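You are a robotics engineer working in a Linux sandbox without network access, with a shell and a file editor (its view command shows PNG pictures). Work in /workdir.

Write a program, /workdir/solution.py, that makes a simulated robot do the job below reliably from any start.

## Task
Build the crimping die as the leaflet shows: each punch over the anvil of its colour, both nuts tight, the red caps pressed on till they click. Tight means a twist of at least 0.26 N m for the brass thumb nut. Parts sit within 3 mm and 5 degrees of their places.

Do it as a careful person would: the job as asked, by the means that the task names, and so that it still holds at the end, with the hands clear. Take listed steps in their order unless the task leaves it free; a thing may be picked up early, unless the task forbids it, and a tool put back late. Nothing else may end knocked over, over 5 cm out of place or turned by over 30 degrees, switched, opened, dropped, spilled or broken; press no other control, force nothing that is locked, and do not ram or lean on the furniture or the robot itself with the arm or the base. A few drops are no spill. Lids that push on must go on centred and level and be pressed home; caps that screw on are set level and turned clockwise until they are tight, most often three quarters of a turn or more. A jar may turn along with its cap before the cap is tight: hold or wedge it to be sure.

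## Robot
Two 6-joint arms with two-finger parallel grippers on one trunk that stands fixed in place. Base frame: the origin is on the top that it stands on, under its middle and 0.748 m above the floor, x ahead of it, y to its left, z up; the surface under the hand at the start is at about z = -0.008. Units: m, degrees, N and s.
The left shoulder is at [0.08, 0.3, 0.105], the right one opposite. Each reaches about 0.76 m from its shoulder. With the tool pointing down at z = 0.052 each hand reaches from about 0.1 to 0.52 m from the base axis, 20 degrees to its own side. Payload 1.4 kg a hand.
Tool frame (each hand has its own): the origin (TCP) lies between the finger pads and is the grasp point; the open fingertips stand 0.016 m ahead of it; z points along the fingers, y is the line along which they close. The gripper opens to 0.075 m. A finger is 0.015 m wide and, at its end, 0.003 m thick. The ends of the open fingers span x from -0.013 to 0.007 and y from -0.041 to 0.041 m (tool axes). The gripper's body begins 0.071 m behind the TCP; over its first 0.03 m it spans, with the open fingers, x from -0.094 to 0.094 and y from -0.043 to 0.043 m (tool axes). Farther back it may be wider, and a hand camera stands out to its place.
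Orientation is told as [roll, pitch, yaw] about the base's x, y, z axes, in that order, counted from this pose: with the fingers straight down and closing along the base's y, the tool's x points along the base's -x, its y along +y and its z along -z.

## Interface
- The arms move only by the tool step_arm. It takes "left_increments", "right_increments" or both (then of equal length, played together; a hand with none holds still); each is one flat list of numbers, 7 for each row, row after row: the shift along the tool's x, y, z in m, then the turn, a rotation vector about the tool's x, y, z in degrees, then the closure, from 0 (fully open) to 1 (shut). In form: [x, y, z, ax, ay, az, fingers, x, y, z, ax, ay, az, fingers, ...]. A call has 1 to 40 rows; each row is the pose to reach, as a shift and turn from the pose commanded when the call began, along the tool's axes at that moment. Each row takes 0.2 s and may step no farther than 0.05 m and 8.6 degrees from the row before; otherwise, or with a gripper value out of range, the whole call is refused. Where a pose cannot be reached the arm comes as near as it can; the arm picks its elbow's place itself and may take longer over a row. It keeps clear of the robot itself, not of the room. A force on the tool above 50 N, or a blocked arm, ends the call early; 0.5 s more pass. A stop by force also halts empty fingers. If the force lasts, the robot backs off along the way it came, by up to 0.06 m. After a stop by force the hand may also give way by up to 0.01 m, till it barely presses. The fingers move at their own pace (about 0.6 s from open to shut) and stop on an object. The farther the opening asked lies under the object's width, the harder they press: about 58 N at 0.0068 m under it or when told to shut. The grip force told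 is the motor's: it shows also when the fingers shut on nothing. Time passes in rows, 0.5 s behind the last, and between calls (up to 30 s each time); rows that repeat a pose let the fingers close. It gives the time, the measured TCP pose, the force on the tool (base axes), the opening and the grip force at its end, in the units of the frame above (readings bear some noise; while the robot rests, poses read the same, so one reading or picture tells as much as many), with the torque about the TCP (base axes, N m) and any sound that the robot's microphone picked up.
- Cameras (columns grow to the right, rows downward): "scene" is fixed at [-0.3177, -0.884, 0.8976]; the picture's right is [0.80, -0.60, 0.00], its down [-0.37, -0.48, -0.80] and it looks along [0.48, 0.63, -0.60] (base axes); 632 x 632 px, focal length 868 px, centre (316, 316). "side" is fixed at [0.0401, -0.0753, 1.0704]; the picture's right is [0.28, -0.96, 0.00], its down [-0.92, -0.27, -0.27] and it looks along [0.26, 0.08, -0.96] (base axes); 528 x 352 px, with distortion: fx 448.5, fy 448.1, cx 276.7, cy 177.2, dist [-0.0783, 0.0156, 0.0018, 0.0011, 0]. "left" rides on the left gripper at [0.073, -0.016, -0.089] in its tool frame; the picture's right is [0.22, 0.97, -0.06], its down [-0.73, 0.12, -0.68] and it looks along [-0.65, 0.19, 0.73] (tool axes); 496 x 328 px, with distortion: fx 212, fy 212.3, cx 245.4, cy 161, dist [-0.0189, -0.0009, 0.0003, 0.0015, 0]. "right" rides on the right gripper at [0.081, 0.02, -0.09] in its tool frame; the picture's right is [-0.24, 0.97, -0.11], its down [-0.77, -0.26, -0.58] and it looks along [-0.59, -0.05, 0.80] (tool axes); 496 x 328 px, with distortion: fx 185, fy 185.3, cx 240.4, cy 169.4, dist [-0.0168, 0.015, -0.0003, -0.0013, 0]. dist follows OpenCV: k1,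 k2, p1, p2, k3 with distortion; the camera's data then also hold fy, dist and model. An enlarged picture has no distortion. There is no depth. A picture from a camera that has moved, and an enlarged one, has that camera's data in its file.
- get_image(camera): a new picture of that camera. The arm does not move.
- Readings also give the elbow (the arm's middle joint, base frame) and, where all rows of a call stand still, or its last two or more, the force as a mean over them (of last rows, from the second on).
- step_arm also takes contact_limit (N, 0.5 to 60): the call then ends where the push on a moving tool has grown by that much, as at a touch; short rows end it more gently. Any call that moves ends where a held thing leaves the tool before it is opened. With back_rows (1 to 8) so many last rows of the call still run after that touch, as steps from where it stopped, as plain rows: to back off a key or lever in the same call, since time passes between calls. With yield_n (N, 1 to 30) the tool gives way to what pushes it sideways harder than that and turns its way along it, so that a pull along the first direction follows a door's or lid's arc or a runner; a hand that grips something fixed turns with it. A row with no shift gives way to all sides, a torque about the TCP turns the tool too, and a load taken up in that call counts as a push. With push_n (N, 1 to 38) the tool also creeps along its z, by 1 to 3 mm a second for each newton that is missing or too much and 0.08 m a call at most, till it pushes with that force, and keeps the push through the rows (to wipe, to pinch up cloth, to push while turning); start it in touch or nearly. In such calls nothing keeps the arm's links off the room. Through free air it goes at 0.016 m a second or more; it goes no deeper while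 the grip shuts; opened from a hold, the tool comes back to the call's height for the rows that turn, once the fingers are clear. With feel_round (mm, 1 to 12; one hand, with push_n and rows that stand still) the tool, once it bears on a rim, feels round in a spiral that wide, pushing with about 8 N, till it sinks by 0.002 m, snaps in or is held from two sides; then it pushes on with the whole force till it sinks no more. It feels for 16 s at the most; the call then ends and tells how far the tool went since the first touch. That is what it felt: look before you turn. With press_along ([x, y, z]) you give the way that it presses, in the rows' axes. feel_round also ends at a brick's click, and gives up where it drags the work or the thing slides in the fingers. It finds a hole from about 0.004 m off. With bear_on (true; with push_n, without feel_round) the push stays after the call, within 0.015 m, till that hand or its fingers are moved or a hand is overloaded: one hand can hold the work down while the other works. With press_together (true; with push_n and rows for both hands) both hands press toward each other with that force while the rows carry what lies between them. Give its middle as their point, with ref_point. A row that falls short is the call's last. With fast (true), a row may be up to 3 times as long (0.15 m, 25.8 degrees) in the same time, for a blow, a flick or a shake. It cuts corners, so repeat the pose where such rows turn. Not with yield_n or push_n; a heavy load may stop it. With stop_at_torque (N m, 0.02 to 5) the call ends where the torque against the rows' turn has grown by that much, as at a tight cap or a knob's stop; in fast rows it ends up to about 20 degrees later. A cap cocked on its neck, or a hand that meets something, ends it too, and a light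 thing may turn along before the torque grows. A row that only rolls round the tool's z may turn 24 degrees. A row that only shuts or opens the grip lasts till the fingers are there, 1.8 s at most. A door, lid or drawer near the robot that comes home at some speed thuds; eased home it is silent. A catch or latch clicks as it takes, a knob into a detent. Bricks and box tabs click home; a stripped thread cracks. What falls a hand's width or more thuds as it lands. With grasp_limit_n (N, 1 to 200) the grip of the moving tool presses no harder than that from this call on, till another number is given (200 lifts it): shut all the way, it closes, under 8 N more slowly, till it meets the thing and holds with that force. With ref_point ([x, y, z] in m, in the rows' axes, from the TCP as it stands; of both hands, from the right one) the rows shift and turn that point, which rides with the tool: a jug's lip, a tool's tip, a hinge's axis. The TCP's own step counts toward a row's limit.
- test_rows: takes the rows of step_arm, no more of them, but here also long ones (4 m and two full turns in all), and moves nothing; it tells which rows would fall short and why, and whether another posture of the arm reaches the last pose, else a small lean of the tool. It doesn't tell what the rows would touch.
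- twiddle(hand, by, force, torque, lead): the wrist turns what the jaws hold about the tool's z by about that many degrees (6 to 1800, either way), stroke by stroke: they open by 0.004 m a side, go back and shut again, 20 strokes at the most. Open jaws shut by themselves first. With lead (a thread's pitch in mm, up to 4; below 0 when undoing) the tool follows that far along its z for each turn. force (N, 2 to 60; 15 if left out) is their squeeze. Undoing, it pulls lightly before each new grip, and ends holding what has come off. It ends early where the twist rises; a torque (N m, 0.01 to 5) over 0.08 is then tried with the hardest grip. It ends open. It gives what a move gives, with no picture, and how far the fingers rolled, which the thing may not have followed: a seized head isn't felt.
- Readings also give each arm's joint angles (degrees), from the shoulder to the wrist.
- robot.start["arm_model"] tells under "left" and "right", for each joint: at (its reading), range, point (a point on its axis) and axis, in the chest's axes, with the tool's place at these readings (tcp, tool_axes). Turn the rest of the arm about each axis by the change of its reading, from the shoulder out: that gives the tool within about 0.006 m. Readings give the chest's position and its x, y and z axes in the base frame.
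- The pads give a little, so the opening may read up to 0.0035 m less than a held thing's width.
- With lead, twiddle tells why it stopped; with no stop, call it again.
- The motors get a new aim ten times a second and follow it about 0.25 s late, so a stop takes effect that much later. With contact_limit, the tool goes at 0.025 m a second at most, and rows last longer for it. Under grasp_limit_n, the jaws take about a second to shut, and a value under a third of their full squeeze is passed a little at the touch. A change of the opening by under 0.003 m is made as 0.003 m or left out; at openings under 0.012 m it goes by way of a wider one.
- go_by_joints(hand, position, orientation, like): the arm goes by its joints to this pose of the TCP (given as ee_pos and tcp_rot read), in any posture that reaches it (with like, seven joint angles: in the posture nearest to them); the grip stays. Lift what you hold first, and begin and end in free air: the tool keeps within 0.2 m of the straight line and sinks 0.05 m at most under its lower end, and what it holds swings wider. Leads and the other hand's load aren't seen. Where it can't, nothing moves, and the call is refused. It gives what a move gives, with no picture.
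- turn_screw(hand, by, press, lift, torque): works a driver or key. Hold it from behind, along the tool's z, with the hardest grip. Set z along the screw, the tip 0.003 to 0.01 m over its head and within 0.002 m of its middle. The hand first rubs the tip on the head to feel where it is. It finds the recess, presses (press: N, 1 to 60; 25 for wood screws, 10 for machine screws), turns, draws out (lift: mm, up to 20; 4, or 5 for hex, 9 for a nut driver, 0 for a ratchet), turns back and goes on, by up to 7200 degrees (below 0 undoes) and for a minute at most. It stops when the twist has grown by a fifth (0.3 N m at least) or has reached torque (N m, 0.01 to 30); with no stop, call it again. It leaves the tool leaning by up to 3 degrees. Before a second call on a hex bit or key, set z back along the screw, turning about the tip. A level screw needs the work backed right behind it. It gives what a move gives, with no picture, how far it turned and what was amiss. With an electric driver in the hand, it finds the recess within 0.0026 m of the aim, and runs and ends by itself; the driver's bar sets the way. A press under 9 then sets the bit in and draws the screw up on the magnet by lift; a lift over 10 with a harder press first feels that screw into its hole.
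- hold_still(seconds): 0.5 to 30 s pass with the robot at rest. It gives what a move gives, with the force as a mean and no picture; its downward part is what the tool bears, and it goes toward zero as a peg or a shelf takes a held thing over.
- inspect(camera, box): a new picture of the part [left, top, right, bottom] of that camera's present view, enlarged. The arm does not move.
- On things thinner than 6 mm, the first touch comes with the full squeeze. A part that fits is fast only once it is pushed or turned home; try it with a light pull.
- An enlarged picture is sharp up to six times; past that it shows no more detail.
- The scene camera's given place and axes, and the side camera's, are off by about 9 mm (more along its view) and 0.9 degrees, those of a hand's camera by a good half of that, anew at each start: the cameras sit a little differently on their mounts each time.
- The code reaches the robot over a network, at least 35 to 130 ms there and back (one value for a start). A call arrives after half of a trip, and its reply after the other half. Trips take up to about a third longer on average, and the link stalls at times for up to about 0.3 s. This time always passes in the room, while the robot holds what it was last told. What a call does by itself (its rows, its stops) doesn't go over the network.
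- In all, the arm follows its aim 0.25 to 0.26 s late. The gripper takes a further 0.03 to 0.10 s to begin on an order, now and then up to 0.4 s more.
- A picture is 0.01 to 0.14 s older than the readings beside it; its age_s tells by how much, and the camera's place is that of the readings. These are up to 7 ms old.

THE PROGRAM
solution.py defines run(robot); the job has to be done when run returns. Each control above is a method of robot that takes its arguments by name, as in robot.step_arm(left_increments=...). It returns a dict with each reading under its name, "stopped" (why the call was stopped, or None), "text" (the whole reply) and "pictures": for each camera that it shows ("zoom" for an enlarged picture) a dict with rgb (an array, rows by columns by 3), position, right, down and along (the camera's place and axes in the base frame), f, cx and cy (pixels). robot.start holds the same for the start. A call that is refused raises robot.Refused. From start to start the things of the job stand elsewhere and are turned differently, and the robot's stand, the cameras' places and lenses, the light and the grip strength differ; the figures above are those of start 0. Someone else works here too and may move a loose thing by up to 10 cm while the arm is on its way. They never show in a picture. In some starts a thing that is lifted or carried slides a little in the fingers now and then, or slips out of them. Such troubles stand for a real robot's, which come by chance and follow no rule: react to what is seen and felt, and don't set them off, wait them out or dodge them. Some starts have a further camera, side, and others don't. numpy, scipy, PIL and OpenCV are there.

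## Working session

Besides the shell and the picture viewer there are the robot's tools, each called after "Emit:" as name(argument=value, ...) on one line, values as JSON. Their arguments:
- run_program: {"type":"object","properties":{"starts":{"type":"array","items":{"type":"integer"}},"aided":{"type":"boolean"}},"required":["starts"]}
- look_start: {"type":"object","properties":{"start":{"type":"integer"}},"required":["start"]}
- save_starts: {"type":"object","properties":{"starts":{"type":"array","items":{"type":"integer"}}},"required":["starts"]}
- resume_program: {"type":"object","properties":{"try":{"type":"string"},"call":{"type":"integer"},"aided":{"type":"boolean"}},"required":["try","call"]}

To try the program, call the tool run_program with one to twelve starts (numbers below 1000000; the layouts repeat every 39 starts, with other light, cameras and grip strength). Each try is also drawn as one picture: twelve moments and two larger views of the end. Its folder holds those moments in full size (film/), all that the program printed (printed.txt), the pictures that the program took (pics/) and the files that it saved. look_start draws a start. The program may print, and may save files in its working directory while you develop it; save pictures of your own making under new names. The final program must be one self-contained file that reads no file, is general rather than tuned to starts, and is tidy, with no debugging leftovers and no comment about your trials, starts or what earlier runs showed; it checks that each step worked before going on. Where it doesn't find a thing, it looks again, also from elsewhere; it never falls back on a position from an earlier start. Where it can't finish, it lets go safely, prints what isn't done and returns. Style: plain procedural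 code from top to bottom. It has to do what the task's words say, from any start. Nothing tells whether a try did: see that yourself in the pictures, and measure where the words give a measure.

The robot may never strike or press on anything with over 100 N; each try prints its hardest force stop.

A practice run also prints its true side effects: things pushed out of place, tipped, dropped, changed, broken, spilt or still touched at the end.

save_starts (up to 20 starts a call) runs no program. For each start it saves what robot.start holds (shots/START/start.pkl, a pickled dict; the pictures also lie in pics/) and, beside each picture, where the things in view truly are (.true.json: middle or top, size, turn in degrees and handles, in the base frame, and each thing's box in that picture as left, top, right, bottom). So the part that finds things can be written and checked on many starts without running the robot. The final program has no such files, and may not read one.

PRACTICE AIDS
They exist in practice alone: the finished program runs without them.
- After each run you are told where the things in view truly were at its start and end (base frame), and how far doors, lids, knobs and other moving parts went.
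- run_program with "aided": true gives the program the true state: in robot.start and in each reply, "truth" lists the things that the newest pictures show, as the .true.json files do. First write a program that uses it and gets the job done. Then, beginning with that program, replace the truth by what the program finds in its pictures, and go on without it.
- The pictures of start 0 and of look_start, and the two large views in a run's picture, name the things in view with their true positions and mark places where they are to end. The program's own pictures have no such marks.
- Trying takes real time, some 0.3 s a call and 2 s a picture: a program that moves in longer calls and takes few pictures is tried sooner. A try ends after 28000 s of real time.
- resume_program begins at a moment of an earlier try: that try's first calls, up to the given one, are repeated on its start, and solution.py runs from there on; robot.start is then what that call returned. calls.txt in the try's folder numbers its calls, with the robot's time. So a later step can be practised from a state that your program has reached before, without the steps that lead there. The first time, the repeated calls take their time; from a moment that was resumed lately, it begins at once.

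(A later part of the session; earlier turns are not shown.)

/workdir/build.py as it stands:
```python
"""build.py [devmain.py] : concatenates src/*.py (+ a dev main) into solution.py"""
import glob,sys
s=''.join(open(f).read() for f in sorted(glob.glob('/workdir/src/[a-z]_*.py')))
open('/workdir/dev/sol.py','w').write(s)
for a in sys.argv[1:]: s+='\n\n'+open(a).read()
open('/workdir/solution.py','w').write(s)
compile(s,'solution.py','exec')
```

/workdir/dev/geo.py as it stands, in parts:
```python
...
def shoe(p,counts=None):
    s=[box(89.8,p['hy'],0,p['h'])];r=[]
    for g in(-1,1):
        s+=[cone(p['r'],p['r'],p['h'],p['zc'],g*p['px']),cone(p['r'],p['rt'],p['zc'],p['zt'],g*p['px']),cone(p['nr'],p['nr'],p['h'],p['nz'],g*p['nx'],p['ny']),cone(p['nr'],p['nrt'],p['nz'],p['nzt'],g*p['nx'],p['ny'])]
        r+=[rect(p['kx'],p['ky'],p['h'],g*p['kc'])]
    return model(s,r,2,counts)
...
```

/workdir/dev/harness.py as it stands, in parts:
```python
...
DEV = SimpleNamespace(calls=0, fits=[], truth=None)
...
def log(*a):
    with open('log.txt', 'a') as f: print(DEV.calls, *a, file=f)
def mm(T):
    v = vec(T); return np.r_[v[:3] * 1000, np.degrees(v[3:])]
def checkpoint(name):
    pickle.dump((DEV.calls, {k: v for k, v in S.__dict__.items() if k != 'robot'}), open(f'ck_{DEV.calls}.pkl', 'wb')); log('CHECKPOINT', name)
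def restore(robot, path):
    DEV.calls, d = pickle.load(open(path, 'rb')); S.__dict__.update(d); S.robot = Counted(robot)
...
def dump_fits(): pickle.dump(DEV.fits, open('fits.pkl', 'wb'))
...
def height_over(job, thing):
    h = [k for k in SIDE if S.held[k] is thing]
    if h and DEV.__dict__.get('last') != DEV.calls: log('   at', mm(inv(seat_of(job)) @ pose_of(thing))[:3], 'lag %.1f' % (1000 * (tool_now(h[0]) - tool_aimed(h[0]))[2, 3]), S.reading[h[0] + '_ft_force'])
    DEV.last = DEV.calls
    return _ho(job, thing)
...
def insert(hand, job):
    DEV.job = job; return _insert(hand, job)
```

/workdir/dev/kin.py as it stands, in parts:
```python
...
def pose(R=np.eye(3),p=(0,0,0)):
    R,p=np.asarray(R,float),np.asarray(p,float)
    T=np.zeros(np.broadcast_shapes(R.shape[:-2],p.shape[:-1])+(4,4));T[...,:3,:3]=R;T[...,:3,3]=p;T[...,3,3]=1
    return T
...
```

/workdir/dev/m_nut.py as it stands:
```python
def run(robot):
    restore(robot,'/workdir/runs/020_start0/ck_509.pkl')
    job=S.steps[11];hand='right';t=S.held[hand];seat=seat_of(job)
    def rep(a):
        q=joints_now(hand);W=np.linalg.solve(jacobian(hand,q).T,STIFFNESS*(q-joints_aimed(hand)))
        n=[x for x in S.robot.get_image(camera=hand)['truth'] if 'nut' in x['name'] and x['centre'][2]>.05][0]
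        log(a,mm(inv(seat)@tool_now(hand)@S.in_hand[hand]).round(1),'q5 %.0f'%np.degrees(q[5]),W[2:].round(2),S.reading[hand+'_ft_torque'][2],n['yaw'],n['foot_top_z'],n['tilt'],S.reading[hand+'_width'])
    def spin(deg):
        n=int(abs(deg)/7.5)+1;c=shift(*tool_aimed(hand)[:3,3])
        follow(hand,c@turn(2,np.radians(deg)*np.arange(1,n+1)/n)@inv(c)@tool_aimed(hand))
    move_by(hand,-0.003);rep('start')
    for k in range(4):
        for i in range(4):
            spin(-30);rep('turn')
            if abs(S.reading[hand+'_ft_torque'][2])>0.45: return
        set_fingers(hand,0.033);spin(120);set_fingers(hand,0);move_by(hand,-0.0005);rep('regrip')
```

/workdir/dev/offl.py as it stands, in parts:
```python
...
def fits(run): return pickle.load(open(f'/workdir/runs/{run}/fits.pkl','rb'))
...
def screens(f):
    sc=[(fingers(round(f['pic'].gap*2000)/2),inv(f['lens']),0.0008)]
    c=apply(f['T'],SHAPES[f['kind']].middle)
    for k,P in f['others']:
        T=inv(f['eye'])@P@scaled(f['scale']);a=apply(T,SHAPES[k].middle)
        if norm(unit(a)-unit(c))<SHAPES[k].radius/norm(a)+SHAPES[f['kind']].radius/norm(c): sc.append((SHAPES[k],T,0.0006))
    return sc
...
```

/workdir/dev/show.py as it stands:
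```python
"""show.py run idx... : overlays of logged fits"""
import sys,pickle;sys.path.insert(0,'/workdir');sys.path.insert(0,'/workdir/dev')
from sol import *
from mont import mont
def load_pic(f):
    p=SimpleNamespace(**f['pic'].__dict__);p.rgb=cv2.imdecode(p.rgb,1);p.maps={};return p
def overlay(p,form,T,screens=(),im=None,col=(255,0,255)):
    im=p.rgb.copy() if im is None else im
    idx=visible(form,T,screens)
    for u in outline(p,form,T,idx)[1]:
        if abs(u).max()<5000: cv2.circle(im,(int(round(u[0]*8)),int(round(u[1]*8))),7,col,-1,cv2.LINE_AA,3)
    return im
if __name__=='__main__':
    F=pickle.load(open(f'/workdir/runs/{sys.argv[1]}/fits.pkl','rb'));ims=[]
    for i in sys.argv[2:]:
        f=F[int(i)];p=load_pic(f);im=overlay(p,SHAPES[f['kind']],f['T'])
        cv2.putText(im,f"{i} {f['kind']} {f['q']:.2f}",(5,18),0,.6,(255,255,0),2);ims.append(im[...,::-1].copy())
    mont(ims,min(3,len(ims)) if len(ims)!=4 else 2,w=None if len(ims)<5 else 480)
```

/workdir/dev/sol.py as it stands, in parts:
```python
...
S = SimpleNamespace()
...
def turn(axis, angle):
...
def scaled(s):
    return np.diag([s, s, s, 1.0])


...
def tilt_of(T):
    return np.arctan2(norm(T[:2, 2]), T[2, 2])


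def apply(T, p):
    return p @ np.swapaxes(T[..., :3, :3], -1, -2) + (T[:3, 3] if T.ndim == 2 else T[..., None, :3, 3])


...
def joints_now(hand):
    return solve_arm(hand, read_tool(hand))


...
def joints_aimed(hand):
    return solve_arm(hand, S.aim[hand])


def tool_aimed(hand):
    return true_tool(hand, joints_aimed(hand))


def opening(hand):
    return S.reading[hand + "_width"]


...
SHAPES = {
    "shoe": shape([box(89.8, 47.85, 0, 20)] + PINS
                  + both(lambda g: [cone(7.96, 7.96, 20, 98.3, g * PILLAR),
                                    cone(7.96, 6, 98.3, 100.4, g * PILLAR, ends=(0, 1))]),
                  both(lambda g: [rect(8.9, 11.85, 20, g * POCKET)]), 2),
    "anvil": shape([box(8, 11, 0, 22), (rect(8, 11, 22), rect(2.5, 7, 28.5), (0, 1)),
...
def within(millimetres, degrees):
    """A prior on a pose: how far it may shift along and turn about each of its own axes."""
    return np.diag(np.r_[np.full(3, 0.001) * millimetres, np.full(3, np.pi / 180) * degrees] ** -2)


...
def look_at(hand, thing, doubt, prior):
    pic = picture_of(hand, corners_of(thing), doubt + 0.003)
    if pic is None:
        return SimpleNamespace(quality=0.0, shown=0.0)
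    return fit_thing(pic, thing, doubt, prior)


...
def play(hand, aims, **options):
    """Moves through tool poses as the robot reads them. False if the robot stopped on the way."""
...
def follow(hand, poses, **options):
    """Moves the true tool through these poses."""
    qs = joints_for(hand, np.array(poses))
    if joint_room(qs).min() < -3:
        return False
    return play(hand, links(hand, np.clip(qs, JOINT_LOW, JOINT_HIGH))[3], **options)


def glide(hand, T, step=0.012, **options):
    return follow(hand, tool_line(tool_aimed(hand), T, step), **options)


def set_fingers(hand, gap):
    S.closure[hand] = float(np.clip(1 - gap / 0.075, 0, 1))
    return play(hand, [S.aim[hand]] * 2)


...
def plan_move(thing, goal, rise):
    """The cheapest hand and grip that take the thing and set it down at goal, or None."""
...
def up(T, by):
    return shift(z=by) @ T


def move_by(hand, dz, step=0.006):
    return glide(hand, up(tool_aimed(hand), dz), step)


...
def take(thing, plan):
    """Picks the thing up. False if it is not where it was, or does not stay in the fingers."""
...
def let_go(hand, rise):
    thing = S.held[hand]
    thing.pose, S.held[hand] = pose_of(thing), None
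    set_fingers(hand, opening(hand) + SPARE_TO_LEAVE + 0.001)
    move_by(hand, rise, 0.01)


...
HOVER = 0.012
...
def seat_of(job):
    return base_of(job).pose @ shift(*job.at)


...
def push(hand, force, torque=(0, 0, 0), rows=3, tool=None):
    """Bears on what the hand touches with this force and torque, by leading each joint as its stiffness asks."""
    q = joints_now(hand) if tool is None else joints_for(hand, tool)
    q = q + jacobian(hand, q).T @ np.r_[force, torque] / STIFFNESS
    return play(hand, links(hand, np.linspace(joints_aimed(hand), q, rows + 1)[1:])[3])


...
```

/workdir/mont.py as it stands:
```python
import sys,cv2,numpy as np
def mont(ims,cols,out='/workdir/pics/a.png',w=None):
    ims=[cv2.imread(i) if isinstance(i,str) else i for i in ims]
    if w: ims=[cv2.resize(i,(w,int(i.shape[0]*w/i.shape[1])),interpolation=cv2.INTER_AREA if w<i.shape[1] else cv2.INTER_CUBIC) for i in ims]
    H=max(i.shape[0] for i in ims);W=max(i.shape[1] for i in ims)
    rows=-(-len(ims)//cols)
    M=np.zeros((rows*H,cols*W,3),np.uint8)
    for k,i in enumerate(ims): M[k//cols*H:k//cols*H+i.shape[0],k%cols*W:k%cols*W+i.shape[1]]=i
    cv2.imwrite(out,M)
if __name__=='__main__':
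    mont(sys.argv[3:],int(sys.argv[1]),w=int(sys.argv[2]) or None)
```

```bash
cd /workdir && cat runs/021_start0/log.txt | cut -c1-300 | sed 's/  */ /g' | tail -60
```

```text
511 start [ 1.9 -0.9 2.8 -0.2 -0.1 0.2] q5 29 [ 6.15 -1.64 1.3 -0.24] -0.01 -19.0 [0.105, 0.124] 1 0.0238
513 turn [ 0.2 -1. 2.9 -0.6 0.1 -28.9] q5 3 [-0.63 0.52 -0.75 0.14] 0.09 -48.0 [0.105, 0.124] 1 0.0238
515 turn [ -0.8 -2.2 2.9 0.2 0.6 -59.2] q5 -22 [ 2.52 -0.34 0.36 0.13] 0.07 -78.0 [0.105, 0.124] 0 0.0238
517 turn [ -0.6 -2.5 2.6 0. 0.9 -89. ] q5 -49 [ 3.54 -0.89 0.54 0.28] 0.1 -108.0 [0.105, 0.124] 0 0.0238
519 turn [ -2. -2.3 2.8 0.2 1.1 -119.6] q5 -78 [ 1.27 -0.16 -0.17 -0.02] 0.05 -139.0 [0.105, 0.124] 0 0.0238
524 regrip [-1.5 -0.6 -0.9 0. 0.3 -0.1] q5 29 [-1.06 0.31 -0.09 -0.02] 0.0 -139.0 [0.105, 0.124] 0 0.0241
526 turn [ -1.8 0.1 -1. 0. 1. -28.9] q5 4 [-1.81 0.37 -0.44 0.14] 0.11 -167.0 [0.105, 0.124] 0 0.0241
528 turn [ -1.1 0.1 -1.1 0.4 1.4 -59.2] q5 -23 [ 0.5 -0.39 0.3 0.13] 0.11 162.0 [0.105, 0.124] 0 0.0241
530 turn [ -1. -0.4 -1.2 0.3 1.5 -89.1] q5 -49 [-0.63 -0.06 -0.07 0.09] 0.01 133.0 [0.105, 0.123] 0 0.0241
532 turn [ -0.7 -0.4 -1.2 0.7 1.8 -119.3] q5 -77 [-1.26 0.13 -0.16 -0. ] 0.09 102.0 [0.105, 0.123] 0 0.0241
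537 regrip [ 0.2 -1.1 -0.9 0.1 0.2 0.1] q5 29 [ 3.57 -1.19 1.11 -0.2 ] 0.01 102.0 [0.105, 0.123] 0 0.0241
539 turn [ -1.2 -1.5 -0.7 -0.4 0.4 -29.2] q5 3 [-2.91 0.93 -0.87 0.1 ] 0.06 73.0 [0.105, 0.124] 1 0.0241
541 turn [ -1.1 -2. -0.8 -0.1 0.9 -59.1] q5 -22 [-0.62 0.16 -0.2 0.07] 0.06 43.0 [0.105, 0.123] 0 0.0241
543 turn [ -1.2 -1.5 -0.9 0.2 1.7 -88.9] q5 -49 [ 3.2 -1.19 0.97 0.39] 0.05 14.0 [0.105, 0.123] 0 0.0241
545 turn [ -1.3 -2.3 -1.1 0.4 1.8 -119.3] q5 -77 [ 1.65 -0.69 0.63 0.27] 0.11 -17.0 [0.105, 0.123] 0 0.0241
550 regrip [-0.4 -0.6 -1.7 0.1 0.3 0.1] q5 29 [ 2.04 -0.77 0.71 -0.14] -0.04 -17.0 [0.104, 0.123] 0 0.0241
552 turn [ -1. -0.8 -2.4 -0.1 0.7 -29. ] q5 4 [-2.46 0.58 -0.56 0.12] 0.07 -46.0 [0.104, 0.123] 1 0.0241
554 turn [ -1.4 -1.6 -1.9 0.3 1.1 -59.4] q5 -23 [-0.17 0. 0.17 0.07] 0.05 -76.0 [0.104, 0.123] 0 0.0241
556 turn [ -1.2 -1.7 -1.9 0.5 1.4 -89. ] q5 -49 [-0.23 -0.01 0.16 0.15] 0.11 -106.0 [0.104, 0.123] 0 0.0241
558 turn [ -1.2 -1.2 -2.4 0.4 2. -118.8] q5 -77 [ 1.64 -0.88 0.76 0.39] 0.06 -136.0 [0.104, 0.123] 0 0.0241
563 regrip [-0.7 -0.5 -2.7 0.1 0.2 -0. ] q5 29 [ 0.17 -0.17 0.28 -0.07] 0.01 -136.0 [0.104, 0.123] 0 0.0241
```

```bash
cd /workdir && python3 - <<'E'
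p='dev/m_nut.py';s=open(p).read()
s=s.replace("def spin(deg):","def spin(deg,**o):").replace("        follow(hand,c@turn(2,np.radians(deg)*np.arange(1,n+1)/n)@inv(c)@tool_aimed(hand))","        return follow(hand,c@turn(2,np.radians(deg)*np.arange(1,n+1)/n)@inv(c)@tool_aimed(hand),**o)")
s=s.replace("W[2:].round(2),","")
s=s[:s.index("    move_by(hand,-0.003)")]+'''    move_by(hand,-0.002);A=tool_aimed(hand);spin(-90);set_fingers(hand,0.036);spin(160);A=up(tool_aimed(hand),0.002)
    for k in range(12):
        glide(hand,A)
        S.closure[hand]=1;play(hand,[S.aim[hand]]*2,grasp_limit_n=15)
        ok=spin(-195,stop_at_torque=0.15);rep('turn %s'%ok)
        if not ok: break
        set_fingers(hand,0.036);spin(195)
    log(S.stop);checkpoint('snug')
    for i in range(3): spin(-10);rep('slip')
    spin(3);play(hand,[S.aim[hand]]*3,grasp_limit_n=200);rep('hard')
    for i in range(16): spin(-4);rep('tight')
'''
open(p,'w').write(s)
E
python3 build.py dev/harness.py dev/m_nut.py
```

```text
(no output)
```

Emit:
resume_program(try="020_start0", call=509, aided=true)

```text
start 0: the program ran to its end; ended at 690 s after 123 calls; force stops 0; side effects: die stand was pushed out of place; die nut1 is still touched; picture: runs/022_start0/film.png
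truly, at the start (base frame, m): die shoe middle [0.282, -0.013, 0.043], turned -95.0 degrees; black anvil middle [0.314, 0.403, 0.008], turned -134.0 degrees; black punch middle [0.437, -0.226, 0.013], turned 137.0 degrees; gold anvil middle [0.374, 0.22, 0.008], turned -53.0 degrees; gold punch middle [0.535, -0.215, 0.013], turned -7.0 degrees; white terminal guide middle [0.308, 0.192, 0.001], turned -68.0 degrees; stop collar middle [0.141, 0.14, 0.001], turned 162.0 degrees; green die spring middle [0.238, 0.181, 0.009], turned 164.0 degrees; stop collar middle [0.177, 0.069, 0.001], turned -36.0 degrees; green die spring middle [0.27, 0.114, 0.009], turned 8.0 degrees; blue punch plate middle [0.383, -0.074, 0.013], turned 84.0 degrees; clamp bridge middle [0.371, -0.415, 0.006], turned -62.0 degrees; brass thumb nut middle [0.321, 0.114, 0.001], turned -58.0 degrees; red pillar cap middle [0.144, -0.069, -0.001], turned 71.0 degrees; brass thumb nut middle [0.242, -0.207, 0.001], turned -78.0 degrees; red pillar cap middle [0.259, -0.137, -0.001], turned 137.0 degrees
truly, at the end (base frame, m): die shoe middle [0.282, -0.013, 0.043], turned -95.0 degrees; black anvil middle [0.283, 0.001, 0.02], turned -95.0 degrees; black punch middle [0.28, -0.027, 0.072], turned -96.0 degrees; gold anvil middle [0.281, -0.027, 0.02], turned -96.0 degrees; gold punch middle [0.283, 0.001, 0.072], turned 84.0 degrees; white terminal guide middle [0.248, -0.01, 0.022], turned -95.0 degrees; stop collar middle [0.289, 0.057, 0.022], turned 85.0 degrees; green die spring middle [0.289, 0.056, 0.048], turned 142.0 degrees; stop collar middle [0.276, -0.083, 0.022], turned 5.0 degrees; green die spring middle [0.276, -0.083, 0.048], turned -67.0 degrees; blue punch plate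 middle [0.282, -0.013, 0.087], turned 84.0 degrees; clamp bridge middle [0.282, -0.013, 0.096], turned 84.0 degrees; brass thumb nut middle [0.321, 0.114, 0.001], turned -58.0 degrees; red pillar cap middle [0.144, -0.069, -0.001], turned 71.0 degrees; brass thumb nut middle [0.278, -0.05, 0.11], turned -103.0 degrees; red pillar cap middle [0.259, -0.137, -0.001], turned 137.0 degrees
```

```bash
cd /workdir && cat runs/022_start0/log.txt | cut -c1-300 | sed 's/  */ /g' | tail -60
```

```text
519 turn True [ -3. -3.2 2.6 -0.3 1.6 -124.4] q5 -82 0.08 59.0 [0.105, 0.123] 0 0.0245
527 turn True [ -3. -3.1 2.7 -0. 1.6 -124.5] q5 -82 0.1 -136.0 [0.104, 0.123] 0 0.0248
535 turn True [ -2.9 -2.9 3.3 0.1 1.8 -124.2] q5 -82 0.02 31.0 [0.104, 0.122] 0 0.0245
543 turn True [ -3. -2.3 2.3 -0.1 1.9 -124.3] q5 -82 0.08 -164.0 [0.103, 0.122] 0 0.0248
551 turn True [ -3.3 -3.5 2.4 0. 1.9 -124.3] q5 -82 0.09 3.0 [0.103, 0.121] 0 0.0245
559 turn True [ -3.3 -3.2 2.8 -0.3 1.9 -124.2] q5 -82 0.04 169.0 [0.102, 0.12] 0 0.0248
567 turn True [ -3.6 -3.6 2.4 -0.3 1.6 -124.6] q5 -82 0.09 -25.0 [0.101, 0.12] 0 0.0245
575 turn True [ -2.6 -3.1 3.1 0. 1.9 -124.1] q5 -82 0.05 142.0 [0.101, 0.119] 0 0.0248
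583 turn True [ -2.6 -2.2 3.3 -0. 2. -124.1] q5 -82 0.06 -53.0 [0.1, 0.119] 0 0.0245
589 TEXT step_arm stopped in row 7 (right hand): the torque grew by the amount asked; the commanded pose is now the measured one
590 failed follow
591 turn False [ 3.1 1. 3. -0.1 -1. 34.9] q5 61 -0.02 -75.0 [0.1, 0.119] 0 0.0245
591 stopped in row 7 (right hand): the torque grew by the amount asked; the commanded pose is now the measured one
591 CHECKPOINT snug
593 slip [ 4.5 0.9 2.6 -0.2 -1. 26.4] q5 53 0.19 -76.0 [0.1, 0.119] 0 0.0248
595 slip [ 5.1 -0.1 2.8 -0.3 -0.9 16.6] q5 44 0.14 -76.0 [0.1, 0.119] 0 0.0248
597 slip [ 5. -1. 3.2 -0.5 -0.8 6.2] q5 34 0.21 -76.0 [0.1, 0.119] 0 0.0245
600 hard [ 4.5 -1.2 3.2 -0.4 -0.8 7.2] q5 35 -0.06 -76.0 [0.1, 0.119] 0 0.0238
602 tight [ 4.8 -1.8 3.1 -0.5 -0.6 5.5] q5 34 0.18 -77.0 [0.1, 0.119] 0 0.0238
604 tight [ 4.6 -1.8 2.9 -0.4 -0.8 2.2] q5 31 0.29 -79.0 [0.1, 0.119] 0 0.0238
606 tight [ 4.5 -1.9 2.8 -0.5 -0.4 -1.5] q5 27 0.4 -82.0 [0.1, 0.119] 0 0.0238
608 tight [ 5.2 -2.1 3.1 -0.5 -0.4 -4.9] q5 24 0.51 -85.0 [0.1, 0.119] 0 0.0238
610 tight [ 4.2 -2.6 2.8 -0.6 -0.3 -8.6] q5 21 0.55 -88.0 [0.1, 0.119] 0 0.0238
612 tight [ 4.3 -2.9 2.9 -0.4 -0.5 -12.1] q5 18 0.48 -91.0 [0.1, 0.119] 0 0.0238
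614 tight [ 4.2 -3.3 3.1 -0.5 -0.5 -15.6] q5 15 0.51 -94.0 [0.1, 0.119] 0 0.0238
616 tight [ 4.4 -3.6 3.1 -0.7 -0.6 -19.2] q5 12 0.61 -97.0 [0.1, 0.119] 0 0.0238
618 tight [ 4. -4.1 2.9 -0.5 -0.3 -23. ] q5 9 0.81 -100.0 [0.1, 0.119] 0 0.0238
620 tight [ 4.1 -4.2 2.9 -0.7 -0.3 -26.4] q5 6 0.78 -102.0 [0.1, 0.119] 0 0.0238
622 tight [ 4.6 -4.8 3.4 -1.1 -0.5 -30.5] q5 2 0.72 -103.0 [0.1, 0.119] 1 0.0241
624 tight [ 5.1 -5.9 3.1 -0.9 -0.6 -35.5] q5 -2 0.56 -103.0 [0.1, 0.119] 1 0.0241
626 tight [ 5.2 -7.4 3.3 -0.9 -1. -41.3] q5 -7 0.3 -103.0 [0.1, 0.119] 1 0.0238
628 tight [ 5.6 -8.6 3.6 -1.3 -1. -45.6] q5 -11 0.32 -103.0 [0.1, 0.119] 1 0.0234
630 tight [ 5.7 -9.3 3.7 -1.2 -1.1 -48.8] q5 -14 0.41 -103.0 [0.1, 0.119] 1 0.0234
632 tight [ 5.3 -9.8 3.6 -1.5 -1.2 -52.6] q5 -17 0.47 -103.0 [0.1, 0.119] 1 0.0234
```

```bash
cd /workdir
cat > dev/m_cap.py <<'E'
def run(robot):
    restore(robot,'/workdir/runs/022_start0/ck_591.pkl')
    hand='right';t=S.held[hand];play(hand,[S.aim[hand]],grasp_limit_n=200);let_go(hand,0.025);t.pose=seat_of(S.steps[11]);S.steps[11].thing=t
    try:
      for job in S.steps[13:15]:
        c=[t for t in S.things if t.kind==job.kind and t.colour==job.colour and not any(j.thing is t for j in S.steps)]
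        p,t=min([(plan_move(t,seat_of(job),job.depth+HOVER),t) for t in c],key=lambda r:r[0].cost if r[0] else 1e9)
        log('JOB',job.kind,job.colour,p.hand,p.cost,p.grip.width,np.degrees(tilt_of(p.grip.tool)))
        if not take(t,p): print('take failed',job.kind);break
        hand=p.hand
        print(insert(p.hand,job))
        for F in (4,8,12,16,20,25,30):
            push(hand,[0,0,-F]);height_over(job,t)
            log([(x['foot_top_z'],x['tilt']) for x in S.robot.get_image(camera=hand)['truth'] if 'cap' in x['name'] and x['centre'][2]>.05],opening(hand))
        push(hand,[0,0,0]);let_go(hand,0.025);job.thing=t
        f=look_at(hand,t,0.002,within(2,2));f.quality and log('   seat',mm(inv(seat_of(job))@f.pose)[:3])
    finally: dump_fits()
E
python3 build.py dev/harness.py dev/m_cap.py
```

```text
(no output)
```

Emit:
resume_program(try="022_start0", call=591, aided=true)

```text
start 0: the program ran to its end; ended at 764 s after 86 calls; force stops 0; side effects: die stand was pushed out of place; the hand isn't clear of die shoe; picture: runs/023_start0/film.png
truly, at the start (base frame, m): die shoe middle [0.282, -0.013, 0.043], turned -95.0 degrees; black anvil middle [0.314, 0.403, 0.008], turned -134.0 degrees; black punch middle [0.437, -0.226, 0.013], turned 137.0 degrees; gold anvil middle [0.374, 0.22, 0.008], turned -53.0 degrees; gold punch middle [0.535, -0.215, 0.013], turned -7.0 degrees; white terminal guide middle [0.308, 0.192, 0.001], turned -68.0 degrees; stop collar middle [0.141, 0.14, 0.001], turned 162.0 degrees; green die spring middle [0.238, 0.181, 0.009], turned 164.0 degrees; stop collar middle [0.177, 0.069, 0.001], turned -36.0 degrees; green die spring middle [0.27, 0.114, 0.009], turned 8.0 degrees;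 blue punch plate middle [0.383, -0.074, 0.013], turned 84.0 degrees; clamp bridge middle [0.371, -0.415, 0.006], turned -62.0 degrees; brass thumb nut middle [0.321, 0.114, 0.001], turned -58.0 degrees; red pillar cap middle [0.144, -0.069, -0.001], turned 71.0 degrees; brass thumb nut middle [0.242, -0.207, 0.001], turned -78.0 degrees; red pillar cap middle [0.259, -0.137, -0.001], turned 137.0 degrees
truly, at the end (base frame, m): die shoe middle [0.282, -0.013, 0.043], turned -95.0 degrees; white terminal guide middle [0.248, -0.01, 0.022], turned -95.0 degrees; stop collar middle [0.276, -0.083, 0.022], turned 5.0 degrees; green die spring middle [0.276, -0.083, 0.048], turned -67.0 degrees; blue punch plate middle [0.282, -0.014, 0.087], turned 85.0 degrees; clamp bridge middle [0.282, -0.014, 0.096], turned 85.0 degrees; brass thumb nut middle [0.321, 0.114, 0.001], turned -58.0 degrees; red pillar cap middle [0.289, 0.056, 0.093], turned 70.0 degrees; brass thumb nut middle [0.279, -0.05, 0.11], turned -75.0 degrees; red pillar cap middle [0.276, -0.082, 0.093], turned 125.0 degrees; wooden punch block middle [0.381, -0.157, 0.011], turned -97.0 degrees; leaflet middle [0.595, 0.052, 0.122], turned -87.0 degrees
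True
False
```

```bash
cd /workdir && cat runs/023_start0/log.txt | cut -c1-300 | sed 's/  */ /g' | tail -80
```

```text
594 JOB cap None right 2.702401052337883 0.024566102621909194 173.0
596 fit#0 cap q 0.81 shown 1.00 [ 1.31 2.65 0.52 0.08 -0.33 -0.25]
602 fit#1 cap held q 0.84 shown 0.75 [ 0.13 0.08 0.2 0. -0.03 -0.23]
605 fit#2 cap held q 0.85 shown 0.75 [ 0.31 -0.1 -0.29 -0.07 -0.06 -0.18]
606 fit#3 shoe q 0.98 shown 0.12 [ 0.33 0.45 0.6 -0.16 -0.02 -0.18]
607 fit#4 shoe q 0.94 shown 0.03 [0.29 0.07 0.68 0.14 0.06 0.02]
608 at [-0.2 -1.25 16.8 ] lag -2.3 [-0.7, -0.5, -0.8]
609 at [-0.15 0.33 17.78] lag -1.2 [1.1, 2.3, 0.9]
610 at [-0.43 0.78 8.24] lag -1.7 [-0.7, 0.7, -0.5]
611 at [-0.02 0.27 3.9 ] lag 6.6 [-1.2, -3.5, 0.3]
612 [([0.087, 0.102], 1)] 0.0238
613 at [-0.4 -0.04 3.38] lag 21.2 [2.7, 5.6, 9.2]
614 [([0.087, 0.102], 0)] 0.0238
615 at [-0.64 -0.39 2.19] lag 31.2 [-1.7, -2.6, 9.9]
616 [([0.087, 0.102], 0)] 0.0238
617 at [-0.77 -0.49 1.45] lag 42.2 [0.6, 1.7, 17.0]
618 [([0.087, 0.101], 0)] 0.0238
619 at [-0.9 -0.99 0.94] lag 52.8 [-0.4, 0.2, 19.4]
620 [([0.087, 0.101], 0)] 0.0238
621 TEXT step_arm heard: snap
621 at [-0.47 -2.91 -2.29] lag 62.8 [0.2, 2.3, 24.3]
622 [([0.086, 0.1], 0)] 0.0238
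623 at [-0.39 -3.32 -5.47] lag 75.0 [1.2, 2.4, 29.3]
624 [([0.086, 0.1], 0)] 0.0238
628 fit#5 cap q 0.91 shown 1.00 [-0.62 -0.57 1.11 0.37 0.54 -0.21]
628 seat [-0.95 -0.93 3.38]
628 JOB cap None right 3.736227138991981 0.024566102621909194 170.0
630 fit#6 cap q 0.86 shown 1.00 [-0.47 -1.35 0.51 -0.13 -0.19 2.33]
636 fit#7 cap held q 0.82 shown 0.79 [-0.3 -0.33 0.12 -0.24 -0.18 0.45]
639 fit#8 cap held q 0.77 shown 0.79 [ 0.03 0.01 -0.02 0.06 -0.1 0.18]
640 fit#9 shoe q 0.98 shown 0.25 [-1.4 -1.09 0.13 0. 0.14 0.07]
641 fit#10 shoe q 0.96 shown 0.08 [-0.07 -0.06 0.05 -0.06 0.11 -0.06]
642 at [-1.18 0.44 14.98] lag 1.0 [2.1, 1.9, 0.8]
643 at [ 0.19 0.01 14.84] lag -0.5 [0.3, 0.4, 1.5]
644 at [ 0.51 0.25 11.63] lag 3.9 [3.5, 2.1, 4.9]
645 at [-0.31 0.34 11.64] lag 3.9 [1.9, 0.3, 2.4]
646 at [-0.86 -0.38 11.52] lag 3.8 [1.3, -0.5, 2.3]
647 at [-0.25 -0.46 11.36] lag 3.6 [1.5, 0.7, 3.1]
648 at [-0.92 0.11 11.53] lag 3.8 [0.7, -0.3, 2.6]
649 at [-0.27 -0.89 11.29] lag 3.5 [2.1, 0.4, 1.9]
650 at [ 0.66 0.73 11.27] lag 3.5 [3.9, 3.1, 3.1]
651 at [-0.23 -0.58 11.37] lag 3.6 [1.7, 0.9, 2.2]
652 at [-0.16 -0.54 11.27] lag 3.5 [3.0, 1.2, 4.7]
653 at [ 0.69 0.49 11.42] lag 3.7 [0.5, 0.9, 3.0]
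654 at [-0.17 -0.44 11.27] lag 3.5 [2.3, 0.5, 1.9]
655 at [ 0.63 0.31 10.78] lag 3.0 [1.5, 0.2, 2.2]
656 at [ 0.22 0.55 11.09] lag 3.3 [-1.2, -1.3, 2.3]
657 at [ 0.21 -0.39 11.71] lag 4.0 [3.5, 0.3, 5.2]
658 at [-0.17 1.15 11.68] lag 3.9 [1.0, 0.0, 3.8]
659 at [-1.21 -1.51 12.31] lag 4.6 [1.8, 0.6, 4.7]
660 at [ 1.94 0.35 10.56] lag 7.7 [0.8, 0.5, 3.1]
661 [([0.086, 0.1], 0), ([0.092, 0.107], 0)] 0.023
662 at [ 3.16 -0.01 4.71] lag 12.3 [0.3, 1.4, 3.9]
663 [([0.086, 0.1], 0), ([0.087, 0.102], 0)] 0.023
664 at [ 3.4 -0.29 3.71] lag 25.0 [0.3, 0.2, 11.9]
665 [([0.086, 0.1], 0), ([0.087, 0.101], 0)] 0.023
666 at [ 3.92 -0.16 3.15] lag 33.2 [-1.1, 0.0, 13.9]
667 [([0.086, 0.1], 0), ([0.087, 0.101], 0)] 0.023
668 TEXT step_arm heard: snap
668 at [ 4.12 -0.68 1.59] lag 39.5 [0.4, -0.2, 18.7]
669 [([0.086, 0.1], 0), ([0.086, 0.1], 0)] 0.023
670 at [ 5.52 -2.32 -1.54] lag 46.3 [0.9, 0.8, 23.0]
671 [([0.086, 0.1], 0), ([0.086, 0.1], 0)] 0.023
672 at [ 5.94 -2.63 -3.87] lag 54.3 [0.7, 2.0, 26.8]
673 [([0.086, 0.1], 0), ([0.086, 0.1], 0)] 0.023
677 fit#11 cap q 0.75 shown 0.73 [0.35 0.45 0.82 0.15 0.41 0.1 ]
677 seat [1.11 0.83 5.18]
```

```bash
cd /workdir/dev && python3 - <<'E'
from offl import *
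A=fits('023_start0')
L=[A[i] for i in (2,6,7,8,9,10)]
mont([overlay(load_pic(f),SHAPES[f['kind']],f['T'],screens(f))[...,::-1].copy() for f in L],3)
for i in (1,2,7,8): print(A[i]['pic'].gap,mm(A[i]['lens']@A[i]['T']@scaled(1/A[i]['scale']))[:3])
E
```

```text
0.0238 [ 0.5  -0.03 19.95]
0.0238 [ 0.22 -0.14 20.27]
0.023 [-1.26 -0.04 19.15]
0.023 [-1.29 -0.03 19.16]
```

View /workdir/pics/a.png

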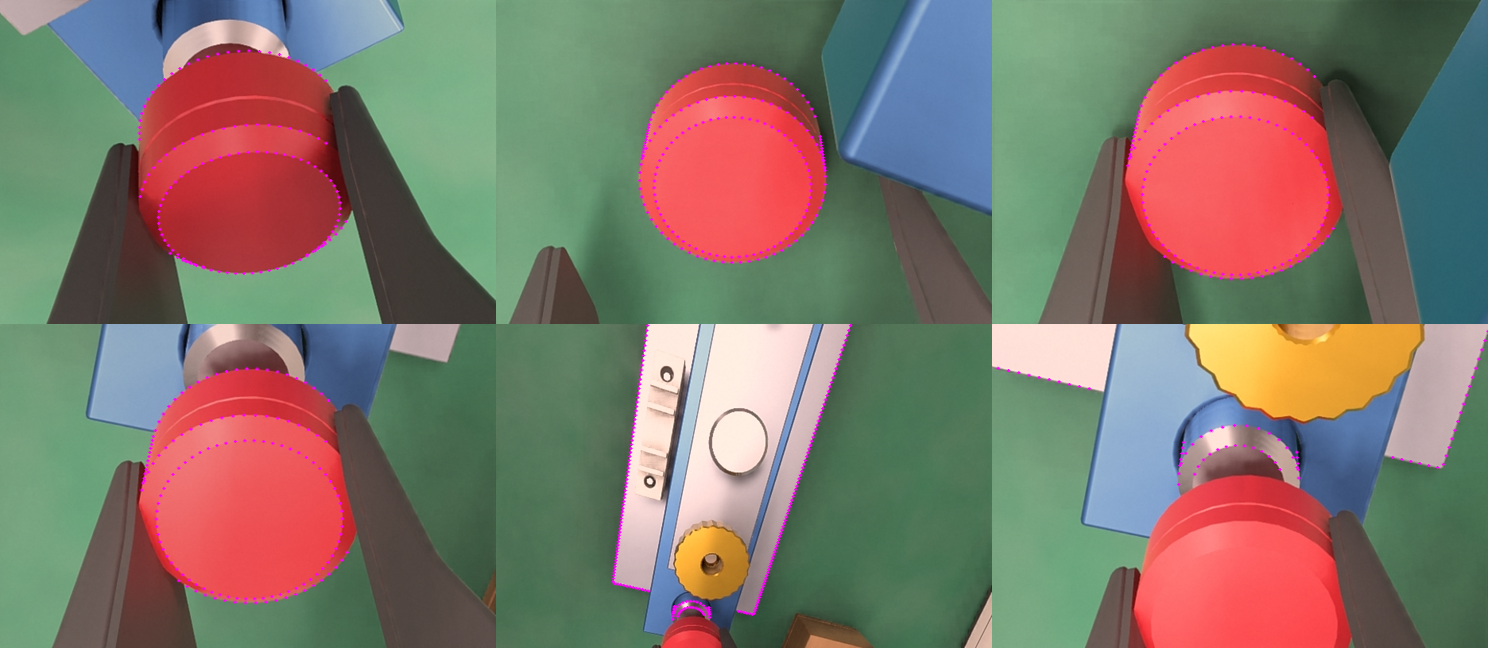

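```bash
cd /workdir && python3 - <<'E'
p='dev/m_cap.py';s=open(p).read()
s='''_th2=through
def through(hand,poses,step=0.004):
    r=_th2(hand,poses,step);DEV.n+=1
    if DEV.n<9: probe(hand)
    return r
def probe(hand):
    look_at(hand,S.held[hand],0.002,within(3,5));look_at(hand,S.shoe,0.003,within(3,1))
    f=DEV.fits[-1];P=f['eye']@f['T']@scaled(1/S.scale);D=P@inv(S.shoe.pose);m=apply(seat_of(DEV.job),np.array([0,0,DEV.job.depth]))
    log('     mouth moved',1000*(apply(D,m)-m)@S.shoe.pose[:3,:3],np.degrees(joints_now(hand)-joints_aimed(hand)))
'''+s.replace("        print(insert(p.hand,job))","        DEV.n=0;print(insert(p.hand,job),np.degrees(joints_now(hand)))").replace("(4,8,12,16,20,25,30)","(3,6,12,20)")
a=s.index("            log([(x");b=s.index("        push(hand,[0,0,0])")
s=s[:a]+"            probe(hand)\n"+s[b:]
open(p,'w').write(s)
E
python3 build.py dev/harness.py dev/m_cap.py
```

```text
(no output)
```

Emit:
resume_program(try="022_start0", call=591)

```text
start 0: the program ran to its end; ended at 760 s after 104 calls; force stops 0; side effects: die stand was pushed out of place; the hand isn't clear of die shoe; picture: runs/024_start0/film.png
truly, at the start (base frame, m): die shoe middle [0.282, -0.013, 0.043], turned -95.0 degrees; black anvil middle [0.314, 0.403, 0.008], turned -134.0 degrees; black punch middle [0.437, -0.226, 0.013], turned 137.0 degrees; gold anvil middle [0.374, 0.22, 0.008], turned -53.0 degrees; gold punch middle [0.535, -0.215, 0.013], turned -7.0 degrees; white terminal guide middle [0.308, 0.192, 0.001], turned -68.0 degrees; stop collar middle [0.141, 0.14, 0.001], turned 162.0 degrees; green die spring middle [0.238, 0.181, 0.009], turned 164.0 degrees; stop collar middle [0.177, 0.069, 0.001], turned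 -36.0 degrees; green die spring middle [0.27, 0.114, 0.009], turned 8.0 degrees; blue punch plate middle [0.383, -0.074, 0.013], turned 84.0 degrees; clamp bridge middle [0.371, -0.415, 0.006], turned -62.0 degrees; brass thumb nut middle [0.321, 0.114, 0.001], turned -58.0 degrees; red pillar cap middle [0.144, -0.069, -0.001], turned 71.0 degrees; brass thumb nut middle [0.242, -0.207, 0.001], turned -78.0 degrees; red pillar cap middle [0.259, -0.137, -0.001], turned 137.0 degrees
truly, at the end (base frame, m): die shoe middle [0.282, -0.013, 0.043], turned -95.0 degrees; white terminal guide middle [0.248, -0.01, 0.022], turned -95.0 degrees; stop collar middle [0.276, -0.083, 0.022], turned 5.0 degrees; green die spring middle [0.276, -0.083, 0.048], turned -67.0 degrees; blue punch plate middle [0.282, -0.014, 0.087], turned 85.0 degrees; clamp bridge middle [0.282, -0.014, 0.096], turned 85.0 degrees; brass thumb nut middle [0.321, 0.114, 0.001], turned -58.0 degrees; red pillar cap middle [0.289, 0.056, 0.094], turned 70.0 degrees; brass thumb nut middle [0.279, -0.05, 0.11], turned -75.0 degrees; red pillar cap middle [0.276, -0.082, 0.093], turned 126.0 degrees; wooden punch block middle [0.381, -0.157, 0.011], turned -97.0 degrees; leaflet middle [0.595, 0.052, 0.122], turned -87.0 degrees
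True [58.98 38.04 55.07 76.87  1.95  9.77]
False [ 32.6    0.58 108.8   65.59  10.84 -99.7 ]
```

```bash
cd /workdir && cat runs/024_start0/log.txt | cut -c1-300 | sed 's/  */ /g; s/shown [0-9.]*//' | tail -90
```

```text
613 mouth moved [ 0.81 0.66 -0.64] [ 0.19 0.13 -0.1 0.1 -0.16 -0.26]
614 at [-0.45 0.25 7.54] lag -2.3 [1.6, 2.3, 0.4]
615 fit#9 cap held q 0.92  [ 0.07 -0.01 -0.06 0.02 -0.05 -0.17]
616 fit#10 shoe q 1.00  [ 0.14 -0.27 -1.92 0.08 0.17 -0.17]
616 mouth moved [ 0.44 -0.21 -1.71] [ 0.24 0.39 -0.1 -0. -0.24 -0.28]
617 at [-0.24 -0.34 4.08] lag 4.8 [0.9, 3.2, 2.8]
618 fit#11 cap held q 0.89  [-0.21 0.05 0.16 0.07 0.13 -0.19]
619 fit#12 shoe q 1.00  [-0.01 -0.65 -1.99 0.09 0.23 -0.11]
619 mouth moved [ 0.4 -0.69 -1.71] [ 0.09 -0.78 0.11 -0.43 -0.08 0.02]
620 at [-0.54 -0.67 3.22] lag 15.5 [1.5, 2.1, 7.6]
621 fit#13 cap held q 0.90  [-0.26 0.06 0.2 0.1 0.16 -0.27]
622 fit#14 shoe q 1.00  [-0.06 -1.04 -2.47 0.1 0.11 0. ]
622 mouth moved [ 0.15 -1.23 -2.33] [ 0.08 -1.48 -1.31 0.24 -0.1 0.02]
623 at [-0.21 -1.33 2.03] lag 31.3 [-3.6, -4.6, 8.3]
624 fit#15 cap held q 0.87  [-0.6 0.15 0.46 0.19 0.39 -0.24]
625 fit#16 shoe q 0.98  [ 0.32 -2. -3.46 0.15 0.09 -0.1 ]
625 mouth moved [ 0.47 -2.16 -3.35] [ 0.07 -3.62 -1.66 -0.05 -0.19 -0.17]
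626 at [ 0.14 -0.67 0.56] lag 51.9 [-3.2, -3.6, 17.6]
627 fit#17 cap held q 0.88  [-0.77 0.19 0.58 0.24 0.52 -0.38]
628 fit#18 shoe q 1.00  [ 0.78 -1.61 -4.52 0.18 -0.05 -0.07]
628 mouth moved [ 0.7 -1.83 -4.58] [-0.13 -5.77 -3.31 0.22 -0.12 0.21]
632 fit#19 cap q 0.90  [-0.11 0.53 0.24 0.28 -0.77 -0.22]
632 seat [ 0.12 -0.28 4.14]
632 JOB cap None right 3.7385931697483334 0.024566102621909194 170.0
634 fit#20 cap q 0.86  [-0.28 -1.26 0.47 -0.1 -0.24 2.15]
640 fit#21 cap held q 0.82  [-0.78 -0.03 0.11 -0.3 -0.08 0.47]
643 fit#22 cap held q 0.76  [ 0. 0.02 -0. 0.08 -0.07 0.29]
644 fit#23 shoe q 0.99  [-0.5 -1.47 -0.17 -0. 0.18 0.06]
645 fit#24 shoe q 0.99  [-0.02 0.02 0.09 -0.03 0.07 -0.03]
646 at [ 0.04 0. 16.85] lag 1.3 [-0.7, -0.4, -0.9]
647 fit#25 cap held q 0.78  [-0.12 0.09 0.15 0.25 0.17 0.15]
648 fit#26 shoe q 1.00  [ 0.27 0.66 0.42 0.12 -0.13 -0.05]
648 mouth moved [0.04 0.38 0.57] [-0.1 0.07 -0.41 0.34 -0.11 0.21]
649 at [ 0.21 -0.47 15.74] lag 0.3 [1.0, 0.5, 0.3]
650 fit#27 cap held q 0.80  [-0.21 0.13 0.25 0.31 0.28 0.29]
651 fit#28 shoe q 1.00  [ 0.23 0.38 0.36 0.12 -0.09 -0.01]
651 mouth moved [0.07 0.15 0.47] [-0.14 0.2 -0.29 0.31 0.01 0.36]
652 at [-0.43 0.03 11.41] lag 4.0 [-1.3, -1.4, 1.3]
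653 fit#29 cap held q 0.79  [-0.2 0.11 0.23 0.28 0.27 0.2 ]
654 fit#30 shoe q 1.00  [-0.11 -0.05 0.21 0.09 -0.07 0.17]
654 mouth moved [-0.24 -0.01 0.3 ] [-0.22 -0.2 -0.65 0.61 0.21 0.48]
655 at [-0.82 0.08 11.61] lag 4.2 [3.5, 0.0, 4.9]
656 fit#31 cap held q 0.77  [-0.21 0.12 0.25 0.28 0.29 0.22]
657 fit#32 shoe q 1.00  [-0.29 -0.01 0.22 0.13 -0.04 0.08]
657 mouth moved [-0.37 -0.15 0.27] [-0.12 -0.07 -0.83 0.72 0.2 0.26]
658 at [-0.03 0.43 11.35] lag 4.0 [0.2, 0.8, 2.3]
659 fit#33 cap held q 0.77  [-0.21 0.12 0.25 0.29 0.27 0.22]
660 fit#34 shoe q 1.00  [ 0.25 0.68 0.19 0.11 -0.12 -0.01]
660 mouth moved [0.04 0.48 0.34] [-0.18 0.02 -0.89 0.79 0.12 0.2 ]
661 at [ 0.02 -0.04 11.21] lag 3.8 [0.6, 0.3, 2.3]
662 fit#35 cap held q 0.78  [-0.19 0.1 0.23 0.24 0.24 0.11]
663 fit#36 shoe q 1.00  [ 0.06 0.34 0.21 0.1 -0.13 0.03]
663 mouth moved [-0.18 0.21 0.38] [-0.07 -0.09 -0.75 0.62 0.09 0. ]
664 at [-0.25 0.71 11.45] lag 4.1 [1.4, 0.6, 3.4]
665 fit#37 cap held q 0.78  [-0.21 0.11 0.24 0.24 0.28 0.06]
666 fit#38 shoe q 1.00  [ 0.4 0.36 -0.02 0.07 -0.12 0.02]
666 mouth moved [0.19 0.27 0.12] [-0.17 -0.01 -0.88 0.78 0.11 0.04]
667 at [ 0.05 -0.26 11.44] lag 4.0 [2.3, -0.2, 2.1]
668 fit#39 cap held q 0.77  [-0.2 0.11 0.24 0.25 0.25 0.17]
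669 fit#40 shoe q 1.00  [ 0.11 0.33 0.28 0.08 -0.11 0.05]
669 mouth moved [-0.08 0.24 0.41] [-0.2 0.02 -0.91 0.77 0.11 -0.01]
670 at [ 0.27 0.28 11.33] lag 3.9 [1.2, 0.0, 2.1]
671 at [-0.74 0.37 11.56] lag 4.2 [1.4, -0.1, 3.3]
672 at [ 0.6 0.5 11.17] lag 3.8 [2.5, 0.4, 4.5]
673 at [-0.47 -0.07 11.22] lag 3.8 [0.6, -1.0, 1.8]
674 at [-0.27 -0.75 11.9 ] lag 4.5 [1.7, -0.4, 4.3]
675 at [ 0.45 0.16 11.49] lag 4.1 [0.2, 0.2, 2.9]
676 at [ 0.44 0.4 11.25] lag 3.9 [1.4, 0.0, 2.1]
677 at [ 0.03 -0.2 11.19] lag 3.8 [0.9, 0.5, 2.3]
678 at [ 0.53 0.59 11.04] lag 3.7 [1.3, 0.7, 2.6]
679 at [-0.85 -1.14 12.53] lag 5.1 [2.6, 0.7, 3.5]
680 at [ 1.73 0.09 11.11] lag 5.8 [1.7, 1.5, 2.1]
681 fit#41 cap held q 0.78  [-0.16 0.08 0.21 0.16 0.18 0.19]
682 fit#42 shoe q 1.00  [ 1.31 0.57 -0.07 0.04 -0.2 -0.08]
682 mouth moved [0.95 0.41 0.18] [-0.22 -0.49 -0.57 -0.31 0.71 0.07]
683 at [2.8 0.51 5.25] lag 8.1 [0.3, 1.8, 3.5]
684 fit#43 cap held q 0.74  [-0.22 0.11 0.27 0.25 0.28 0.19]
685 fit#44 shoe q 1.00  [ 2.92 0.86 -1.07 0.03 -0.48 -0.17]
685 mouth moved [ 2.06 0.61 -0.5 ] [ 0.05 -0.59 -0.63 -1.46 2.06 -0.29]
686 at [ 3.16 -0.6 4.11] lag 25.2 [0.4, -0.7, 10.8]
687 fit#45 cap held q 0.75  [-0.23 0.11 0.28 0.21 0.28 0.12]
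688 fit#46 shoe q 0.93  [-1.48 -0.7 -2.49 -0.06 -0.69 -0.07]
688 mouth moved [-2.72 -0.68 -1.66] [ 0.18 -2.28 -2.29 -1.52 4.73 -0.14]
689 TEXT step_arm heard: snap
689 at [ 3.43 -1.19 2.04] lag 39.3 [-1.8, 0.2, 16.6]
690 fit#47 cap held q 0.77  [-0.28 0.11 0.32 0.22 0.42 0.24]
691 fit#48 shoe q 0.93  [-0.05 -1.94 -3.71 -0.04 -0.81 0.13]
691 mouth moved [-1.51 -1.7 -2.73] [ 0.04 -3.56 -3.91 -2.51 8.08 -0.03]
695 fit#49 cap q 0.76  [-0.36 0.13 0.63 0.48 0.26 0.07]
695 seat [0.36 0.4 5.39]
```

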